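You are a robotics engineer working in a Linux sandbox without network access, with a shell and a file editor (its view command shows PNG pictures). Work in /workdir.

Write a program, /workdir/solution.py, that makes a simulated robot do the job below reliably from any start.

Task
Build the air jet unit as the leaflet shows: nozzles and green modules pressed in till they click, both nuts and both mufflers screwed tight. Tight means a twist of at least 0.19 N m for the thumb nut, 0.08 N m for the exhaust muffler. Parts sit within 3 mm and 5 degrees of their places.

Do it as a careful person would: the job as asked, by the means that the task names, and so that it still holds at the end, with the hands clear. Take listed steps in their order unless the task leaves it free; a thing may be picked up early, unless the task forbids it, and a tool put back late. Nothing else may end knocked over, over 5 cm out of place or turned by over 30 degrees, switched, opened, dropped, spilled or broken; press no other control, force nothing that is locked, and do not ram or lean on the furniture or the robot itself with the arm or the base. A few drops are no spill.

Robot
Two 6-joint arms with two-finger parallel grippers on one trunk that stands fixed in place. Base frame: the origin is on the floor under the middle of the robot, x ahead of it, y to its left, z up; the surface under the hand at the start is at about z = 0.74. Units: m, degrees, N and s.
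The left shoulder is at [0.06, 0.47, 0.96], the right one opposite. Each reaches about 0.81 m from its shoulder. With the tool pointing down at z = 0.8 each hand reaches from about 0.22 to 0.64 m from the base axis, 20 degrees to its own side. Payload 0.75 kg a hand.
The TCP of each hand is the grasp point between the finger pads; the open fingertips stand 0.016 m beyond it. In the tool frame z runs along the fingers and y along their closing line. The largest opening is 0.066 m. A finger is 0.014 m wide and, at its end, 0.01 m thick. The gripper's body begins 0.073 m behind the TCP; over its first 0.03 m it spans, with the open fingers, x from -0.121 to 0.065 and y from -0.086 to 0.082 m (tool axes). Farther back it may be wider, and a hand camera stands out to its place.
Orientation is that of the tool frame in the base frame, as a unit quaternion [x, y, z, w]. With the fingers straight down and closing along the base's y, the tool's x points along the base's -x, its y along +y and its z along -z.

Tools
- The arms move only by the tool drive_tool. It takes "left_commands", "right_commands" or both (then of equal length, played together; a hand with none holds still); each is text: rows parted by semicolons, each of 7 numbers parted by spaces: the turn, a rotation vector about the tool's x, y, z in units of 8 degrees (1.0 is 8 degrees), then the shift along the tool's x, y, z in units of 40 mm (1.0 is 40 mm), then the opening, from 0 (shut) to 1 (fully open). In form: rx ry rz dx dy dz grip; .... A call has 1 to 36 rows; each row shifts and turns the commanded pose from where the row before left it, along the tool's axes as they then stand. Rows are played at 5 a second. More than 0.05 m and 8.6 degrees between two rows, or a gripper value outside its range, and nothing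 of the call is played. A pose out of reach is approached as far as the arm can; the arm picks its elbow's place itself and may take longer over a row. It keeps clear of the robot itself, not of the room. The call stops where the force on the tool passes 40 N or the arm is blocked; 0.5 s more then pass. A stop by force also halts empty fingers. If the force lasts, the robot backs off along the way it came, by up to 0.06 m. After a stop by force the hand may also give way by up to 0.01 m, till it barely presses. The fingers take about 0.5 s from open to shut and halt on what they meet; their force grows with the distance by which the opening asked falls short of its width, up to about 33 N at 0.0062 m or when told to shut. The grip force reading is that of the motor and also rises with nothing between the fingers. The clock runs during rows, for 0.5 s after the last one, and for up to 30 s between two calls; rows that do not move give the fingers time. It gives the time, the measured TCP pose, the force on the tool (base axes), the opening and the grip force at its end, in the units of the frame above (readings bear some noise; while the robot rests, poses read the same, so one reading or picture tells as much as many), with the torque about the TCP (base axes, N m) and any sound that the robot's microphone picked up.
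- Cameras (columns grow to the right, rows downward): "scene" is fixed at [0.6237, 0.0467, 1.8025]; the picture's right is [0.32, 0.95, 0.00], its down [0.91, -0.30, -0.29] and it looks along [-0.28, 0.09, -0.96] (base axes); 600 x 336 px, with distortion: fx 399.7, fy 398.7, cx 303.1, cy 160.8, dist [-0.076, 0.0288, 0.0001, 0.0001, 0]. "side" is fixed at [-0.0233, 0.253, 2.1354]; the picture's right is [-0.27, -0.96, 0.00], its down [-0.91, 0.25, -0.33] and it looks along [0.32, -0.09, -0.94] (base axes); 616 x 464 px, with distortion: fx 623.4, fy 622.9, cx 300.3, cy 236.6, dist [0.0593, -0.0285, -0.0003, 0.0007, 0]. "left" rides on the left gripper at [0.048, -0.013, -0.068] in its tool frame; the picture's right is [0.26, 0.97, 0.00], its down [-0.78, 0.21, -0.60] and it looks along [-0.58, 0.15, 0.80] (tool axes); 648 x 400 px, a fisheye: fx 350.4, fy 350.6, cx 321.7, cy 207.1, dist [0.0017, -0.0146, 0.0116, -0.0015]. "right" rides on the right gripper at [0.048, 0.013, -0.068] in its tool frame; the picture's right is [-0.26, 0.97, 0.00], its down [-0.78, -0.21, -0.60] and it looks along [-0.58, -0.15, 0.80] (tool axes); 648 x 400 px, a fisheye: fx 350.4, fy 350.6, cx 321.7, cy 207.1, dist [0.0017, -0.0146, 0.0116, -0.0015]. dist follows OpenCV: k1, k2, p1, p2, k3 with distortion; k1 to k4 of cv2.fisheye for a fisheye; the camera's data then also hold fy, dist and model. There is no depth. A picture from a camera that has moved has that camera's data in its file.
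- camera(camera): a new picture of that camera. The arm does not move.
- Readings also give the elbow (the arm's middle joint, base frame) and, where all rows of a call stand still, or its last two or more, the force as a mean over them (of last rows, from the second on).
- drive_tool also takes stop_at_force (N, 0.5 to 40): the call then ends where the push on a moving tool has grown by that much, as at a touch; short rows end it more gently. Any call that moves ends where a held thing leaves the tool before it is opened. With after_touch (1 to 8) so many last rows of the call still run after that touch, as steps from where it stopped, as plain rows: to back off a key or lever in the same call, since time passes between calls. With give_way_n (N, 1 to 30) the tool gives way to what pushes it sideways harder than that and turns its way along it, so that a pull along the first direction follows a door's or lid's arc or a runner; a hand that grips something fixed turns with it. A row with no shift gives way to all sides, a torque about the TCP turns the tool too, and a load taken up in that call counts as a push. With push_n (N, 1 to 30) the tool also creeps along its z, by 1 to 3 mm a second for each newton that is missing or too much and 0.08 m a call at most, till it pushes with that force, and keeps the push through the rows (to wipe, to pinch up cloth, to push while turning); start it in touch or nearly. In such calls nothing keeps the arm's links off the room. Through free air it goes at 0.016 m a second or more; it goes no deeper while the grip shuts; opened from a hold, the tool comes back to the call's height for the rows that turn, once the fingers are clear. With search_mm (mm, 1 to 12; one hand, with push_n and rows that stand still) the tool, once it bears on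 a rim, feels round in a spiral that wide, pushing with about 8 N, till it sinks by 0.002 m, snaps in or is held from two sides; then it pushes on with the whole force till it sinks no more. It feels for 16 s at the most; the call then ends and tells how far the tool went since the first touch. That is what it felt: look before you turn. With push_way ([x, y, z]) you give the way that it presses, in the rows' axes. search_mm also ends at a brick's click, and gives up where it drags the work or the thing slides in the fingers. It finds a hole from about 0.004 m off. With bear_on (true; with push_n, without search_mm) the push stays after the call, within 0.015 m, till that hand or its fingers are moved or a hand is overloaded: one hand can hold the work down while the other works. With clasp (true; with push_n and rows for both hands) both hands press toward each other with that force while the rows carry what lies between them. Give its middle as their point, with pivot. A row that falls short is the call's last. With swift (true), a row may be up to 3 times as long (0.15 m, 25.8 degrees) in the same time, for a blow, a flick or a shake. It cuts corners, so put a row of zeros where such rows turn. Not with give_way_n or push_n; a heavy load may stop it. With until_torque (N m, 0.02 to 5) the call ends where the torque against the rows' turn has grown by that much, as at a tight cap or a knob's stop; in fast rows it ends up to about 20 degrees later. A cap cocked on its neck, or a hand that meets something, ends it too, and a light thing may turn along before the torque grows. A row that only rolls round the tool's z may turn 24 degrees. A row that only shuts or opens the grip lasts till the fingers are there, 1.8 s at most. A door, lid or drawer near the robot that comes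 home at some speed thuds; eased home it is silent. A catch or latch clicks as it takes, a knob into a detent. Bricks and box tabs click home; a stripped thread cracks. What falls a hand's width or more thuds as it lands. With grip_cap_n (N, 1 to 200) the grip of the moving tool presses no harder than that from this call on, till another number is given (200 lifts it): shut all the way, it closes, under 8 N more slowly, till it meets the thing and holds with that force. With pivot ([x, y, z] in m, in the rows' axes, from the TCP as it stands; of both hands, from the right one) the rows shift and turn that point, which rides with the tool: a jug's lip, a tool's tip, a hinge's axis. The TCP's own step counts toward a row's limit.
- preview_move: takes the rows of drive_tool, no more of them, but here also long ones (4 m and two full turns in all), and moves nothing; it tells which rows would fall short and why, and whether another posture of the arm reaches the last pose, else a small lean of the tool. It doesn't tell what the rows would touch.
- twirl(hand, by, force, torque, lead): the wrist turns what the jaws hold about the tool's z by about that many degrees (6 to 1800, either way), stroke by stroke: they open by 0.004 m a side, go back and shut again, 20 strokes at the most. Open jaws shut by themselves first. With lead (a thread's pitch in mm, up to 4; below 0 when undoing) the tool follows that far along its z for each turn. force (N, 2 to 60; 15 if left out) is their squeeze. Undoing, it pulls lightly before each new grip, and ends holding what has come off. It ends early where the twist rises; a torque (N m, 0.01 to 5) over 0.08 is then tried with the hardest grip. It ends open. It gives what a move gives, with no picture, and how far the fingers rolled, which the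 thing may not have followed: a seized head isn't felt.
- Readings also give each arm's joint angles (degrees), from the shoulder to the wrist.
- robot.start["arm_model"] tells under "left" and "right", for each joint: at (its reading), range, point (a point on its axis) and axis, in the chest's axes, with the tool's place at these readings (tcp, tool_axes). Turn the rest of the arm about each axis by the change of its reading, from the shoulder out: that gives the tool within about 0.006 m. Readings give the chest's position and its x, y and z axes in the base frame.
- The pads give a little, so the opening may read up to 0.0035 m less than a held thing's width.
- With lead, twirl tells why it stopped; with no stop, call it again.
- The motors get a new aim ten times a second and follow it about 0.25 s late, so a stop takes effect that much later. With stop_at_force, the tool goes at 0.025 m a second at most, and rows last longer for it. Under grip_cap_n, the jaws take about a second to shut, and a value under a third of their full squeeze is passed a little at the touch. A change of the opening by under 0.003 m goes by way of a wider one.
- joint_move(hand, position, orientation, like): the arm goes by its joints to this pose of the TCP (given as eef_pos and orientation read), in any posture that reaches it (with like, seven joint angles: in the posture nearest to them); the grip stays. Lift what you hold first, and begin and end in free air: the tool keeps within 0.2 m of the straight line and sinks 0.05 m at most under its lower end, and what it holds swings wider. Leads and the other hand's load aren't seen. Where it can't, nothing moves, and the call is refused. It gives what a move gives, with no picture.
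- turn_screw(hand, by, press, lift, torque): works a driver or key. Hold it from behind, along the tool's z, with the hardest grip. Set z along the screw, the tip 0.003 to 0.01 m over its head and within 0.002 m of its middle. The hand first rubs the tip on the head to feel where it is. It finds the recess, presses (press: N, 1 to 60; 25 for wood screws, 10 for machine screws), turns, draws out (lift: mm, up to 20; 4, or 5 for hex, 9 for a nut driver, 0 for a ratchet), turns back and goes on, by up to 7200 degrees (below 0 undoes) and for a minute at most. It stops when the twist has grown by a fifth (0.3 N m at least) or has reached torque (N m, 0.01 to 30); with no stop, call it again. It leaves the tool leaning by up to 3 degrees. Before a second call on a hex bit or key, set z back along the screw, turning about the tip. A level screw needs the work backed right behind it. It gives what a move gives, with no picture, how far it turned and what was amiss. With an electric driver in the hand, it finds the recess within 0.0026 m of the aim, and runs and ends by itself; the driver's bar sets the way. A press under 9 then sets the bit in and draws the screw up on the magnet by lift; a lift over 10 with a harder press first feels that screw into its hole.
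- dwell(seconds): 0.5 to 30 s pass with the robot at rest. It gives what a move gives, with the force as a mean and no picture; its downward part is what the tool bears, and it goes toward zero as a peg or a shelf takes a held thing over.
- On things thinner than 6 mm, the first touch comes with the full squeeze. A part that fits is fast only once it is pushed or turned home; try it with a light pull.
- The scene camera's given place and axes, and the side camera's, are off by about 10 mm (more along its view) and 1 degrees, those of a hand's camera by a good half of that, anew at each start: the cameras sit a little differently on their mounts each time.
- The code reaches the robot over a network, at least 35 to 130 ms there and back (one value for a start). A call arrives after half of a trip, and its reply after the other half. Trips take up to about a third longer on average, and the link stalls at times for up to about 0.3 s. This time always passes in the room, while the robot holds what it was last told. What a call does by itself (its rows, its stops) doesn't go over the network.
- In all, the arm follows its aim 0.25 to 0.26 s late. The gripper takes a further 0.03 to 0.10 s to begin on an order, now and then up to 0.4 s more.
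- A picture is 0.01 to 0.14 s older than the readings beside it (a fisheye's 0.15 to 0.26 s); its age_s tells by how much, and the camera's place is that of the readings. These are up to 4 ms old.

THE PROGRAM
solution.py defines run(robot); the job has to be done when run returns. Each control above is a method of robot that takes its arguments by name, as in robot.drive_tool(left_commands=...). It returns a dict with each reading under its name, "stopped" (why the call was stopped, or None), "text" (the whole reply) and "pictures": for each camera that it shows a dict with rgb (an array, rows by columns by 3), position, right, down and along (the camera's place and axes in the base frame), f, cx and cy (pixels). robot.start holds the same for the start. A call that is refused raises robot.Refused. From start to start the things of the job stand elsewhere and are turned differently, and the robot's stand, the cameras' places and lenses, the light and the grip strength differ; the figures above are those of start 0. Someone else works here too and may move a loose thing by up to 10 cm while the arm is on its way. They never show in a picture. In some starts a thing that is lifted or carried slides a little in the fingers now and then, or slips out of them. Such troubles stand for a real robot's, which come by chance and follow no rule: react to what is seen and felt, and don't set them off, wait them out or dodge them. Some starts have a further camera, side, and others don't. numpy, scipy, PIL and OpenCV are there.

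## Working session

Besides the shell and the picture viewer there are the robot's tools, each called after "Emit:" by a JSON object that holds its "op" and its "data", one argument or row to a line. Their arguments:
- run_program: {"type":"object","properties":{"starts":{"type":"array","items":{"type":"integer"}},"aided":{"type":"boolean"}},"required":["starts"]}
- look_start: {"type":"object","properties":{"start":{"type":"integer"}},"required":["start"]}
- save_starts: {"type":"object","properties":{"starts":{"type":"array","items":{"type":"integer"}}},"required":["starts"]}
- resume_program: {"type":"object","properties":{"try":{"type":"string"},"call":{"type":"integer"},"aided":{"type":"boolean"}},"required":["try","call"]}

Start 0 reads:
t: 0.0
left_eef_pos: [0.3618, 0.2097, 1.0003]
left_orientation: [0.002, 1.0, 0.007, -0.008]
left_contact_force: [0.1, 0.3, 0.4]
left_wrist_torque: [-0.02, 0.02, 0.03]
left_width: 0.066
left_finger_force: 0.1
left_joint angles: [40.8, 9.1, 0.0, 89.9, 0.0, 82.2, 40.5]
left_elbow: [0.1414, 0.3982, 1.2489]
right_eef_pos: [0.2708, -0.1008, 1.0708]
right_orientation: [-0.002, 1.0, -0.01, -0.005]
right_contact_force: [-1.5, -0.1, -0.5]
right_wrist_torque: [0.02, 0.03, 0.01]
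right_width: 0.0661
right_finger_force: 0.1
right_joint angles: [60.2, 14.2, 0.0, 69.2, 0.1, 97.9, 60.0]
right_elbow: [0.1219, -0.3558, 1.2355]
chest position: [0.0001, 0.0001, 0.9599]
chest axes: [[1.0, -0.0004, 0.0], [0.0004, 1.0, 0.0], [0.0, 0.0, 1.0]]
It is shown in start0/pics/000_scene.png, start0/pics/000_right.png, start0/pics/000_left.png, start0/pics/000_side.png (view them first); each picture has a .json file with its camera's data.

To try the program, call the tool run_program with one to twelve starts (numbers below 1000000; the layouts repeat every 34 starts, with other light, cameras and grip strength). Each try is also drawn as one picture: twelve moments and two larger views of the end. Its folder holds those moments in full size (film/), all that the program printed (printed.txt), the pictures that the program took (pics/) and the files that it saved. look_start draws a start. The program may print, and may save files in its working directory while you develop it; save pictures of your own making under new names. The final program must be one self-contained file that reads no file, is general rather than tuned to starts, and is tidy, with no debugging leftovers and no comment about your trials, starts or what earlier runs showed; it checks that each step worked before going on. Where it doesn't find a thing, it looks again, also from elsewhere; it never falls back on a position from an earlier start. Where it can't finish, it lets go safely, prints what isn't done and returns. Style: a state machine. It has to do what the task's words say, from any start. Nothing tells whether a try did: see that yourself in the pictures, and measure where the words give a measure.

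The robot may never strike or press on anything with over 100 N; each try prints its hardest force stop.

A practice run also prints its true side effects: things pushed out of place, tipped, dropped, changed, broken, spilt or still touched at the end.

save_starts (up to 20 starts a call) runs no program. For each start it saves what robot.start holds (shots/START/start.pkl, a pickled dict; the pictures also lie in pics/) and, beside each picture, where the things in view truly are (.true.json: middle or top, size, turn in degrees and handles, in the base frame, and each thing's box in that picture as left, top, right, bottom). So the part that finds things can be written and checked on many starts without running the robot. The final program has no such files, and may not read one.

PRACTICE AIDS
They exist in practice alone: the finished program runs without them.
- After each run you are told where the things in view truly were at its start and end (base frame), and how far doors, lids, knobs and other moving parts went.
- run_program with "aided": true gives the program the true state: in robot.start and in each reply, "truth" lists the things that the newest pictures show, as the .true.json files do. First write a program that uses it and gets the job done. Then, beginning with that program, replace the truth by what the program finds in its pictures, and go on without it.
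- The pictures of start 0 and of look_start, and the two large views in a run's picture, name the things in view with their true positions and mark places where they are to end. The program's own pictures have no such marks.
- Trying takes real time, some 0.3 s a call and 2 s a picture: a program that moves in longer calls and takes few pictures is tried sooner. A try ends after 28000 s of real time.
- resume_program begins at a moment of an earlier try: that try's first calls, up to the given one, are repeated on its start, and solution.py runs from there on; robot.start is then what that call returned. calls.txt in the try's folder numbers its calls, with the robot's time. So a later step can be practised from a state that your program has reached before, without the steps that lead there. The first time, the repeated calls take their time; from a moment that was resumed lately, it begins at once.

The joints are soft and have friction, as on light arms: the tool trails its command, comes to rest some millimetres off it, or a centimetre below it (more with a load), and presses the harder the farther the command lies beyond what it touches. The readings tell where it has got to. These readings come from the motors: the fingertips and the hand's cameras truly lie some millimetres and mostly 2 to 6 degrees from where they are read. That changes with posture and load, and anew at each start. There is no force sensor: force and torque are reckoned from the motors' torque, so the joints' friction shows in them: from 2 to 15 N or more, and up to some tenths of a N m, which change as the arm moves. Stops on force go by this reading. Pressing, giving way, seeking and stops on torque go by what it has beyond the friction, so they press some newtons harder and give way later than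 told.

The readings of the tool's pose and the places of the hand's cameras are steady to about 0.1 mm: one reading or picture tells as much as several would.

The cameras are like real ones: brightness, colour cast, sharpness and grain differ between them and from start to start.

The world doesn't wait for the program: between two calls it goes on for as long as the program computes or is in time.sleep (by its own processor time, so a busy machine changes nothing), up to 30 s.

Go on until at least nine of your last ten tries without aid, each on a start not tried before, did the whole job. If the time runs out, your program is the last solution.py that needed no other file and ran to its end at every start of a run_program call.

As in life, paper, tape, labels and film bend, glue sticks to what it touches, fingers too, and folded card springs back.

```bash
cd /workdir; ls -laR . | head -60; nproc; free -g; python3 -V; pip list 2>/dev/null | head -50
```

```text
.:
total 16
drwxr-xr-x  4 agent agent 4096 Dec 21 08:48 .
drwxr-xr-x 22 root  root  4096 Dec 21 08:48 ..
drwxr-xr-x  2 agent agent 4096 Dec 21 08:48 pics
drwxr-xr-x  3 agent agent 4096 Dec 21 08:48 start0

./pics:
total 8
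drwxr-xr-x 2 agent agent 4096 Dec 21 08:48 .
drwxr-xr-x 4 agent agent 4096 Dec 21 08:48 ..

./start0:
total 12
drwxr-xr-x 3 agent agent 4096 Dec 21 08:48 .
drwxr-xr-x 4 agent agent 4096 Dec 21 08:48 ..
drwxr-xr-x 2 agent agent 4096 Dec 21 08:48 pics

./start0/pics:
total 1316
drwxr-xr-x 2 agent agent   4096 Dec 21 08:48 .
drwxr-xr-x 3 agent agent   4096 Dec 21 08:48 ..
-rw-r--r-- 1 agent agent    273 Jan  1  1970 000_left.json
-rw-r--r-- 1 agent agent 340419 Jan  1  1970 000_left.png
-rw-r--r-- 1 agent agent    276 Jan  1  1970 000_right.json
-rw-r--r-- 1 agent agent 329099 Jan  1  1970 000_right.png
-rw-r--r-- 1 agent agent    273 Jan  1  1970 000_scene.json
-rw-r--r-- 1 agent agent 281166 Jan  1  1970 000_scene.png
-rw-r--r-- 1 agent agent    276 Jan  1  1970 000_side.json
-rw-r--r-- 1 agent agent 364303 Jan  1  1970 000_side.png
2
               total        used        free      shared  buff/cache   available
Mem:               3           0           3           0           0           3
Swap:              0           0           0
Python 3.13.15
```

View /workdir/start0/pics/000_scene.png

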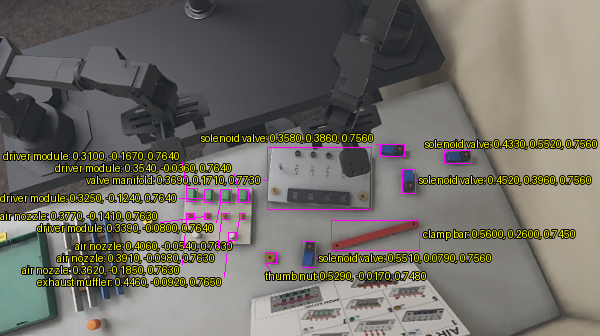

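View /workdir/start0/pics/000_right.png

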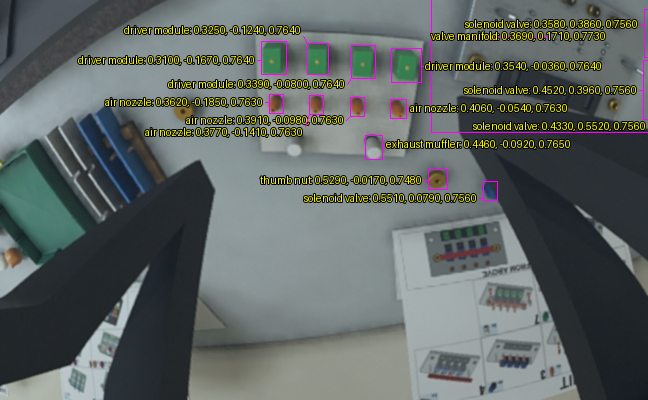

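View /workdir/start0/pics/000_left.png

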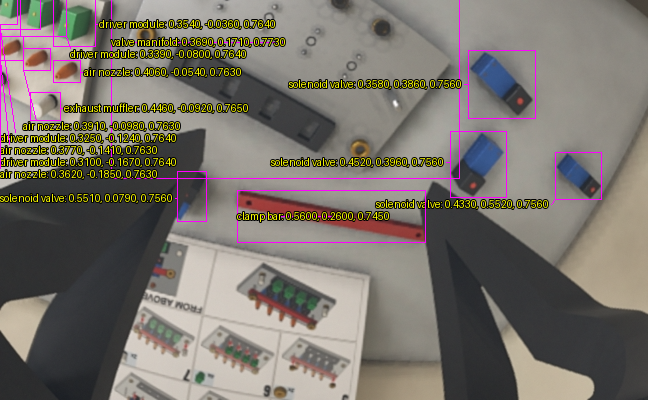

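View /workdir/start0/pics/000_side.png

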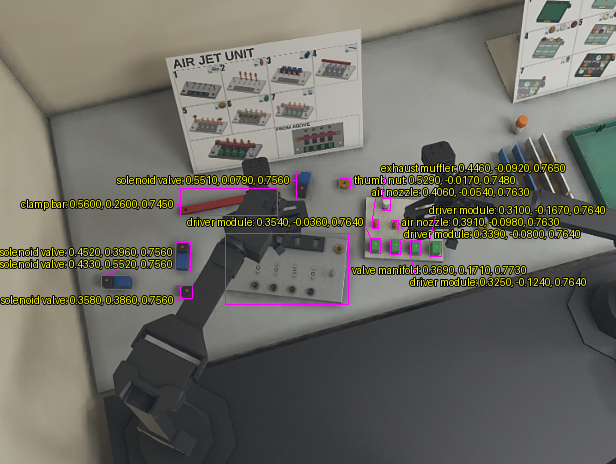

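Emit:
{"op": "save_starts", "data": {
  "starts": [0,1,2,3,4,5,6,7,8,9,10,11,12,13,14,15,16,17,18,19]
}}

```text
shots/0: start.pkl, pics/000_scene.true.json, pics/000_right.true.json, pics/000_left.true.json, pics/000_side.true.json
shots/1: start.pkl, pics/000_scene.true.json, pics/000_right.true.json, pics/000_left.true.json, pics/000_side.true.json
shots/2: start.pkl, pics/000_scene.true.json, pics/000_right.true.json, pics/000_left.true.json, pics/000_side.true.json
shots/3: start.pkl, pics/000_scene.true.json, pics/000_right.true.json, pics/000_left.true.json, pics/000_side.true.json
shots/4: start.pkl, pics/000_scene.true.json, pics/000_right.true.json, pics/000_left.true.json, pics/000_side.true.json
shots/5: start.pkl, pics/000_scene.true.json, pics/000_right.true.json, pics/000_left.true.json, pics/000_side.true.json
shots/6: start.pkl, pics/000_scene.true.json, pics/000_right.true.json, pics/000_left.true.json, pics/000_side.true.json
shots/7: start.pkl, pics/000_scene.true.json, pics/000_right.true.json, pics/000_left.true.json, pics/000_side.true.json
shots/8: start.pkl, pics/000_scene.true.json, pics/000_right.true.json, pics/000_left.true.json, pics/000_side.true.json
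shots/9: start.pkl, pics/000_scene.true.json, pics/000_right.true.json, pics/000_left.true.json, pics/000_side.true.json
shots/10: start.pkl, pics/000_scene.true.json, pics/000_right.true.json, pics/000_left.true.json, pics/000_side.true.json
shots/11: start.pkl, pics/000_scene.true.json, pics/000_right.true.json, pics/000_left.true.json, pics/000_side.true.json
shots/12: start.pkl, pics/000_scene.true.json, pics/000_right.true.json, pics/000_left.true.json, pics/000_side.true.json
shots/13: start.pkl, pics/000_scene.true.json, pics/000_right.true.json, pics/000_left.true.json, pics/000_side.true.json
shots/14: start.pkl, pics/000_scene.true.json, pics/000_right.true.json, pics/000_left.true.json, pics/000_side.true.json
shots/15: start.pkl, pics/000_scene.true.json, pics/000_right.true.json, pics/000_left.true.json, pics/000_side.true.json
shots/16: start.pkl, pics/000_scene.true.json, pics/000_right.true.json, pics/000_left.true.json, pics/000_side.true.json
shots/17: start.pkl, pics/000_scene.true.json, pics/000_right.true.json, pics/000_left.true.json, pics/000_side.true.json
shots/18: start.pkl, pics/000_scene.true.json, pics/000_right.true.json, pics/000_left.true.json, pics/000_side.true.json
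shots/19: start.pkl, pics/000_scene.true.json, pics/000_right.true.json, pics/000_left.true.json, pics/000_side.true.json
```

```bash
cd /workdir; cat start0/pics/*.json; python3 -c "
import numpy, scipy, cv2, PIL
print(numpy.__version__, scipy.__version__, cv2.__version__, PIL.__version__)"; python3 -m pip list 2>/dev/null; which gcc g++ cc; python3 -c "import matplotlib"
```

```text
{"position": [0.3154, 0.1961, 1.069], "right": [-0.251, 0.9678, 0.0168], "down": [0.7864, 0.1939, 0.5864], "along": [0.5643, 0.1604, -0.8099], "f": 350.4, "cx": 321.7, "cy": 207.1, "fy": 350.6, "dist": [0.0017, -0.0146, 0.0116, -0.0015], "model": "fisheye", "age_s": 0.236}{"position": [0.223, -0.0871, 1.139], "right": [0.2535, 0.9671, -0.0216], "down": [0.7836, -0.1923, 0.5907], "along": [0.5672, -0.1666, -0.8065], "f": 350.4, "cx": 321.7, "cy": 207.1, "fy": 350.6, "dist": [0.0017, -0.0146, 0.0116, -0.0015], "model": "fisheye", "age_s": 0.253}{"position": [0.6237, 0.0467, 1.8025], "right": [0.3183, 0.948, 0.0], "down": [0.9065, -0.3044, -0.2927], "along": [-0.2775, 0.0932, -0.9562], "f": 399.7, "cx": 303.1, "cy": 160.8, "fy": 398.7, "dist": [-0.076, 0.0288, 0.0001, 0.0001, 0], "model": "radial", "age_s": 0.101}{"position": [-0.0233, 0.253, 2.1354], "right": [-0.2652, -0.9642, 0.0], "down": [-0.9109, 0.2505, -0.328], "along": [0.3162, -0.087, -0.9447], "f": 623.4, "cx": 300.3, "cy": 236.6, "fy": 622.9, "dist": [0.0593, -0.0285, -0.0003, 0.0007, 0], "model": "radial", "age_s": 0.125}2.3.5 1.16.1 4.12.0 12.3.0which: no gcc in (/usr/local/sbin:/usr/local/bin:/usr/sbin:/usr/bin:/sbin:/bin)
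which: no g++ in (/usr/local/sbin:/usr/local/bin:/usr/sbin:/usr/bin:/sbin:/bin)
which: no cc in (/usr/local/sbin:/usr/local/bin:/usr/sbin:/usr/bin:/sbin:/bin)
Traceback (most recent call last):
  File "<string>", line 1, in <module>
    import matplotlib
ModuleNotFoundError: No module named 'matplotlib'
```

```bash
cd /workdir; ls -R shots/0; cat shots/0/pics/000_scene.true.json; echo; python3 -c "
import pickle
s=pickle.load(open('shots/0/start.pkl','rb'))
for k,v in s.items():
    if k=='pictures':
        for c,p in v.items(): print(c,{a:(b if a!='rgb' else b.shape) for a,b in p.items()})
    else: print(k,':',v)
"
```

```text
shots/0:
pics
start.pkl

shots/0/pics:
000_left.json
000_left.png
000_left.true.json
000_right.json
000_right.png
000_right.true.json
000_scene.json
000_scene.png
000_scene.true.json
000_side.json
000_side.png
000_side.true.json
{"time_s": 0.0, "things": [{"name": "valve manifold", "centre": [0.369, 0.171, 0.773], "size": [0.27, 0.15, 0.067], "yaw": 68.0, "tilt": 0, "foot_top_z": [0.74, 0.807], "box": [267, 147, 371, 209]}, {"name": "solenoid valve", "centre": [0.433, 0.552, 0.756], "size": [0.024, 0.06, 0.033], "yaw": 164.0, "tilt": 0, "foot_top_z": [0.74, 0.773], "box": [444, 150, 471, 163]}, {"name": "solenoid valve", "centre": [0.358, 0.386, 0.756], "size": [0.024, 0.06, 0.033], "yaw": 155.0, "tilt": 0, "foot_top_z": [0.74, 0.773], "box": [380, 144, 404, 156]}, {"name": "solenoid valve", "centre": [0.551, 0.079, 0.756], "size": [0.024, 0.06, 0.033], "yaw": -119.0, "tilt": 0, "foot_top_z": [0.74, 0.773], "box": [301, 241, 315, 267]}, {"name": "solenoid valve", "centre": [0.452, 0.396, 0.756], "size": [0.024, 0.06, 0.033], "yaw": 72.0, "tilt": 0, "foot_top_z": [0.74, 0.773], "box": [402, 169, 415, 193]}, {"name": "clamp bar", "centre": [0.56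, 0.26, 0.745], "size": [0.236, 0.018, 0.01], "yaw": 87.0, "tilt": 0, "foot_top_z": [0.74, 0.75], "box": [331, 220, 419, 250]}, {"name": "driver module", "centre": [0.354, -0.036, 0.764], "size": [0.02, 0.028, 0.036], "yaw": -109.0, "tilt": 0, "foot_top_z": [0.746, 0.782], "box": [238, 189, 248, 202]}, {"name": "air nozzle", "centre": [0.406, -0.054, 0.763], "size": [0.014, 0.014, 0.039], "yaw": 161.0, "tilt": 0, "foot_top_z": [0.744, 0.783], "box": [239, 213, 245, 219]}, {"name": "driver module", "centre": [0.339, -0.08, 0.764], "size": [0.02, 0.028, 0.036], "yaw": -109.0, "tilt": 0, "foot_top_z": [0.746, 0.782], "box": [220, 189, 231, 202]}, {"name": "air nozzle", "centre": [0.391, -0.098, 0.763], "size": [0.014, 0.014, 0.039], "yaw": 161.0, "tilt": 0, "foot_top_z": [0.744, 0.783], "box": [221, 213, 229, 219]}, {"name": "driver module", "centre": [0.325, -0.124, 0.764], "size": [0.02, 0.028, 0.036], "yaw": -109.0, "tilt": 0, "foot_top_z": [0.746, 0.782], "box": [204, 189, 213, 202]}, {"name": "air nozzle", "centre": [0.377, -0.141, 0.763], "size": [0.014, 0.014, 0.039], "yaw": 161.0, "tilt": 0, "foot_top_z": [0.744, 0.783], "box": [204, 213, 211, 219]}, {"name": "driver module", "centre": [0.31, -0.167, 0.764], "size": [0.02, 0.028, 0.036], "yaw": -109.0, "tilt": 0, "foot_top_z": [0.746, 0.782], "box": [186, 188, 197, 201]}, {"name": "air nozzle", "centre": [0.362, -0.185, 0.763], "size": [0.014, 0.014, 0.039], "yaw": 161.0, "tilt": 0, "foot_top_z": [0.744, 0.783], "box": [186, 213, 194, 219]}, {"name": "thumb nut", "centre": [0.529, -0.017, 0.748], "size": [0.026, 0.026, 0.016], "yaw": -170.0, "tilt": 0, "foot_top_z": [0.74, 0.756], "box": [265, 252, 276, 263]}, {"name": "exhaust muffler", "centre": [0.446, -0.092, 0.765], "size": [0.018, 0.018, 0.037], "yaw": 161.0,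 "tilt": 0, "foot_top_z": [0.747, 0.784], "box": [228, 232, 237, 240]}]}
stopped : None
text : t: 0.0
left_eef_pos: [0.3618, 0.2097, 1.0003]
left_orientation: [0.002, 1.0, 0.007, -0.008]
left_contact_force: [0.1, 0.3, 0.4]
left_wrist_torque: [-0.02, 0.02, 0.03]
left_width: 0.066
left_finger_force: 0.1
left_joint angles: [40.8, 9.1, 0.0, 89.9, 0.0, 82.2, 40.5]
left_elbow: [0.1414, 0.3982, 1.2489]
right_eef_pos: [0.2708, -0.1008, 1.0708]
right_orientation: [-0.002, 1.0, -0.01, -0.005]
right_contact_force: [-1.5, -0.1, -0.5]
right_wrist_torque: [0.02, 0.03, 0.01]
right_width: 0.0661
right_finger_force: 0.1
right_joint angles: [60.2, 14.2, 0.0, 69.2, 0.1, 97.9, 60.0]
right_elbow: [0.1219, -0.3558, 1.2355]
chest position: [0.0001, 0.0001, 0.9599]
chest axes: [[1.0, -0.0004, 0.0], [0.0004, 1.0, 0.0], [0.0, 0.0, 1.0]]
t : 0.0
left_eef_pos : [0.3618, 0.2097, 1.0003]
left_orientation : [0.002, 1.0, 0.007, -0.008]
left_contact_force : [0.1, 0.3, 0.4]
left_wrist_torque : [-0.02, 0.02, 0.03]
left_width : 0.066
left_finger_force : 0.1
left_joint angles : [40.8, 9.1, 0.0, 89.9, 0.0, 82.2, 40.5]
left_elbow : [0.1414, 0.3982, 1.2489]
right_eef_pos : [0.2708, -0.1008, 1.0708]
right_orientation : [-0.002, 1.0, -0.01, -0.005]
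right_contact_force : [-1.5, -0.1, -0.5]
right_wrist_torque : [0.02, 0.03, 0.01]
right_width : 0.0661
right_finger_force : 0.1
right_joint angles : [60.2, 14.2, 0.0, 69.2, 0.1, 97.9, 60.0]
right_elbow : [0.1219, -0.3558, 1.2355]
chest position : [0.0001, 0.0001, 0.9599]
chest axes : [[1.0, -0.0004, 0.0], [0.0004, 1.0, 0.0], [0.0, 0.0, 1.0]]
scene {'position': array([0.6237, 0.0467, 1.8025]), 'right': array([0.3183, 0.948 , 0.    ]), 'down': array([ 0.9065, -0.3044, -0.2927]), 'along': array([-0.2775,  0.0932, -0.9562]), 'f': 399.7, 'cx': 303.1, 'cy': 160.8, 'fy': 398.7, 'dist': array([-0.076 ,  0.0288,  0.0001,  0.0001,  0.    ]), 'model': 'radial', 'age_s': 0.101, 'rgb': (336, 600, 3)}
right {'position': array([ 0.223 , -0.0871,  1.139 ]), 'right': array([ 0.2535,  0.9671, -0.0216]), 'down': array([ 0.7836, -0.1923,  0.5907]), 'along': array([ 0.5672, -0.1666, -0.8065]), 'f': 350.4, 'cx': 321.7, 'cy': 207.1, 'fy': 350.6, 'dist': array([ 0.0017, -0.0146,  0.0116, -0.0015]), 'model': 'fisheye', 'age_s': 0.253, 'rgb': (400, 648, 3)}
left {'position': array([0.3154, 0.1961, 1.069 ]), 'right': array([-0.251 ,  0.9678,  0.0168]), 'down': array([0.7864, 0.1939, 0.5864]), 'along': array([ 0.5643,  0.1604, -0.8099]), 'f': 350.4, 'cx': 321.7, 'cy': 207.1, 'fy': 350.6, 'dist': array([ 0.0017, -0.0146,  0.0116, -0.0015]), 'model': 'fisheye', 'age_s': 0.236, 'rgb': (400, 648, 3)}
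side {'position': array([-0.0233,  0.253 ,  2.1354]), 'right': array([-0.2652, -0.9642,  0.    ]), 'down': array([-0.9109,  0.2505, -0.328 ]), 'along': array([ 0.3162, -0.087 , -0.9447]), 'f': 623.4, 'cx': 300.3, 'cy': 236.6, 'fy': 622.9, 'dist': array([ 0.0593, -0.0285, -0.0003,  0.0007,  0.    ]), 'model': 'radial', 'age_s': 0.125, 'rgb': (464, 616, 3)}
arm_model : {'left': {'at': [40.77, 9.09, 0.0, 89.89, 0.0, 82.22, 40.53], 'range': [[-175.0, 175.0], [-104.0, 70.0], [0.0, 0.0], [2.0, 178.0], [-175.0, 175.0], [-105.0, 126.0], [-175.0, 175.0]], 'point': [[0.06, 0.47, -0.048], [0.06, 0.47, 0.0], [0.06, 0.47, 0.0], [0.1404, 0.4007, 0.2868], [0.29, 0.2717, 0.2556], [0.3648, 0.2072, 0.24], [0.3632, 0.2086, 0.1353]], 'axis': [[0.0, 0.0, -1.0], [0.653, 0.7573, 0.0], [0.0, 0.0, 0.0], [0.653, 0.7573, 0.0], [-0.7481, 0.645, 0.1561], [0.653, 0.7574, 0.0], [0.0159, -0.0137, 0.9998]], 'slides': [False, False, False, False, False, False, False], 'tcp': [0.3617, 0.2099, 0.0403], 'tool_axes': [[-0.9999, 0.0032, 0.0152], [0.0035, 0.9999, 0.0136], [-0.0151, 0.0137, -0.9998]]}, 'right': {'at': [60.24, 14.24, 0.0, 69.16, 0.07, 97.86, 59.97], 'range': [[-175.0, 175.0], [-104.0, 70.0], [0.0, 0.0], [2.0, 178.0], [-175.0, 175.0], [-105.0, 126.0], [-175.0, 175.0]], 'point': [[0.06, -0.47, -0.0481], [0.06, -0.47, 0.0], [0.06, -0.47, 0.0], [0.1253, -0.3558, 0.2761], [0.2239, -0.1834, 0.2991], [0.2732, -0.0971, 0.3106], [0.272, -0.0991, 0.2059]], 'axis': [[0.0, 0.0, 1.0], [-0.8681, 0.4964, 0.0], [0.0, 0.0, 0.0], [-0.8681, 0.4964, 0.0], [0.4931, 0.8623, 0.115], [-0.8682, 0.4963, 0.0012], [-0.012, -0.0186, -0.9998]], 'slides': [False, False, False, False, False, False, False], 'tcp': [0.2709, -0.1009, 0.1109], 'tool_axes': [[-0.9999, -0.0039, 0.0113], [-0.0041, 0.9998, -0.0185], [-0.0112, -0.0186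, -0.9998]]}}
```

Emit:
{"op": "save_starts", "data": {
  "starts": [20,21,22,23,24,25,26,27,28,29,30,31,32,33]
}}

```text
shots/20: start.pkl, pics/000_scene.true.json, pics/000_right.true.json, pics/000_left.true.json, pics/000_side.true.json
shots/21: start.pkl, pics/000_scene.true.json, pics/000_right.true.json, pics/000_left.true.json, pics/000_side.true.json
shots/22: start.pkl, pics/000_scene.true.json, pics/000_right.true.json, pics/000_left.true.json, pics/000_side.true.json
shots/23: start.pkl, pics/000_scene.true.json, pics/000_right.true.json, pics/000_left.true.json, pics/000_side.true.json
shots/24: start.pkl, pics/000_scene.true.json, pics/000_right.true.json, pics/000_left.true.json, pics/000_side.true.json
shots/25: start.pkl, pics/000_scene.true.json, pics/000_right.true.json, pics/000_left.true.json, pics/000_side.true.json
shots/26: start.pkl, pics/000_scene.true.json, pics/000_right.true.json, pics/000_left.true.json, pics/000_side.true.json
shots/27: start.pkl, pics/000_scene.true.json, pics/000_right.true.json, pics/000_left.true.json, pics/000_side.true.json
shots/28: start.pkl, pics/000_scene.true.json, pics/000_right.true.json, pics/000_left.true.json, pics/000_side.true.json
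shots/29: start.pkl, pics/000_scene.true.json, pics/000_right.true.json, pics/000_left.true.json, pics/000_side.true.json
shots/30: start.pkl, pics/000_scene.true.json, pics/000_right.true.json, pics/000_left.true.json, pics/000_side.true.json
shots/31: start.pkl, pics/000_scene.true.json, pics/000_right.true.json, pics/000_left.true.json, pics/000_side.true.json
shots/32: start.pkl, pics/000_scene.true.json, pics/000_right.true.json, pics/000_left.true.json, pics/000_side.true.json
shots/33: start.pkl, pics/000_scene.true.json, pics/000_right.true.json, pics/000_left.true.json, pics/000_side.true.json
```

```bash
cd /workdir; mkdir -p tools v; cat > tools/sheet.py <<'E'
import cv2, numpy as np, sys
def sheet(files, out, cols=3, scale=1.0, labels=None):
    ims=[cv2.imread(f) if isinstance(f,str) else f for f in files]
    ims=[cv2.resize(i,None,fx=scale,fy=scale,interpolation=cv2.INTER_CUBIC if scale>1 else cv2.INTER_AREA) for i in ims]
    H=max(i.shape[0] for i in ims); W=max(i.shape[1] for i in ims)
    rows=(len(ims)+cols-1)//cols
    S=np.zeros((rows*H,cols*W,3),np.uint8)
    for k,i in enumerate(ims):
        r,c=divmod(k,cols); S[r*H:r*H+i.shape[0],c*W:c*W+i.shape[1]]=i
        l=labels[k] if labels else (files[k][-28:] if isinstance(files[k],str) else str(k))
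        cv2.putText(S,l,(c*W+3,r*H+14),cv2.FONT_HERSHEY_SIMPLEX,0.45,(0,255,255),1,cv2.LINE_AA)
    cv2.imwrite(out,S)
if __name__=='__main__':
    sheet(sys.argv[4:],sys.argv[1],int(sys.argv[2]),float(sys.argv[3]))
E
python3 tools/sheet.py v/a.png 3 1 shots/{0,1,2,3,4,5,6,7,8,9,10,11}/pics/000_scene.png
python3 tools/sheet.py v/b.png 3 1 shots/{12,13,14,15,16,17,18,19,20,21,22,23}/pics/000_scene.png
python3 tools/sheet.py v/c.png 3 1 shots/{24,25,26,27,28,29,30,31,32,33}/pics/000_scene.png
python3 -c "
import cv2
i=cv2.imread('shots/0/pics/000_side.png')[20:180,155:375]
cv2.imwrite('v/d.png',cv2.resize(i,None,fx=6,fy=6,interpolation=cv2.INTER_CUBIC))"
```

```text
(no output)
```

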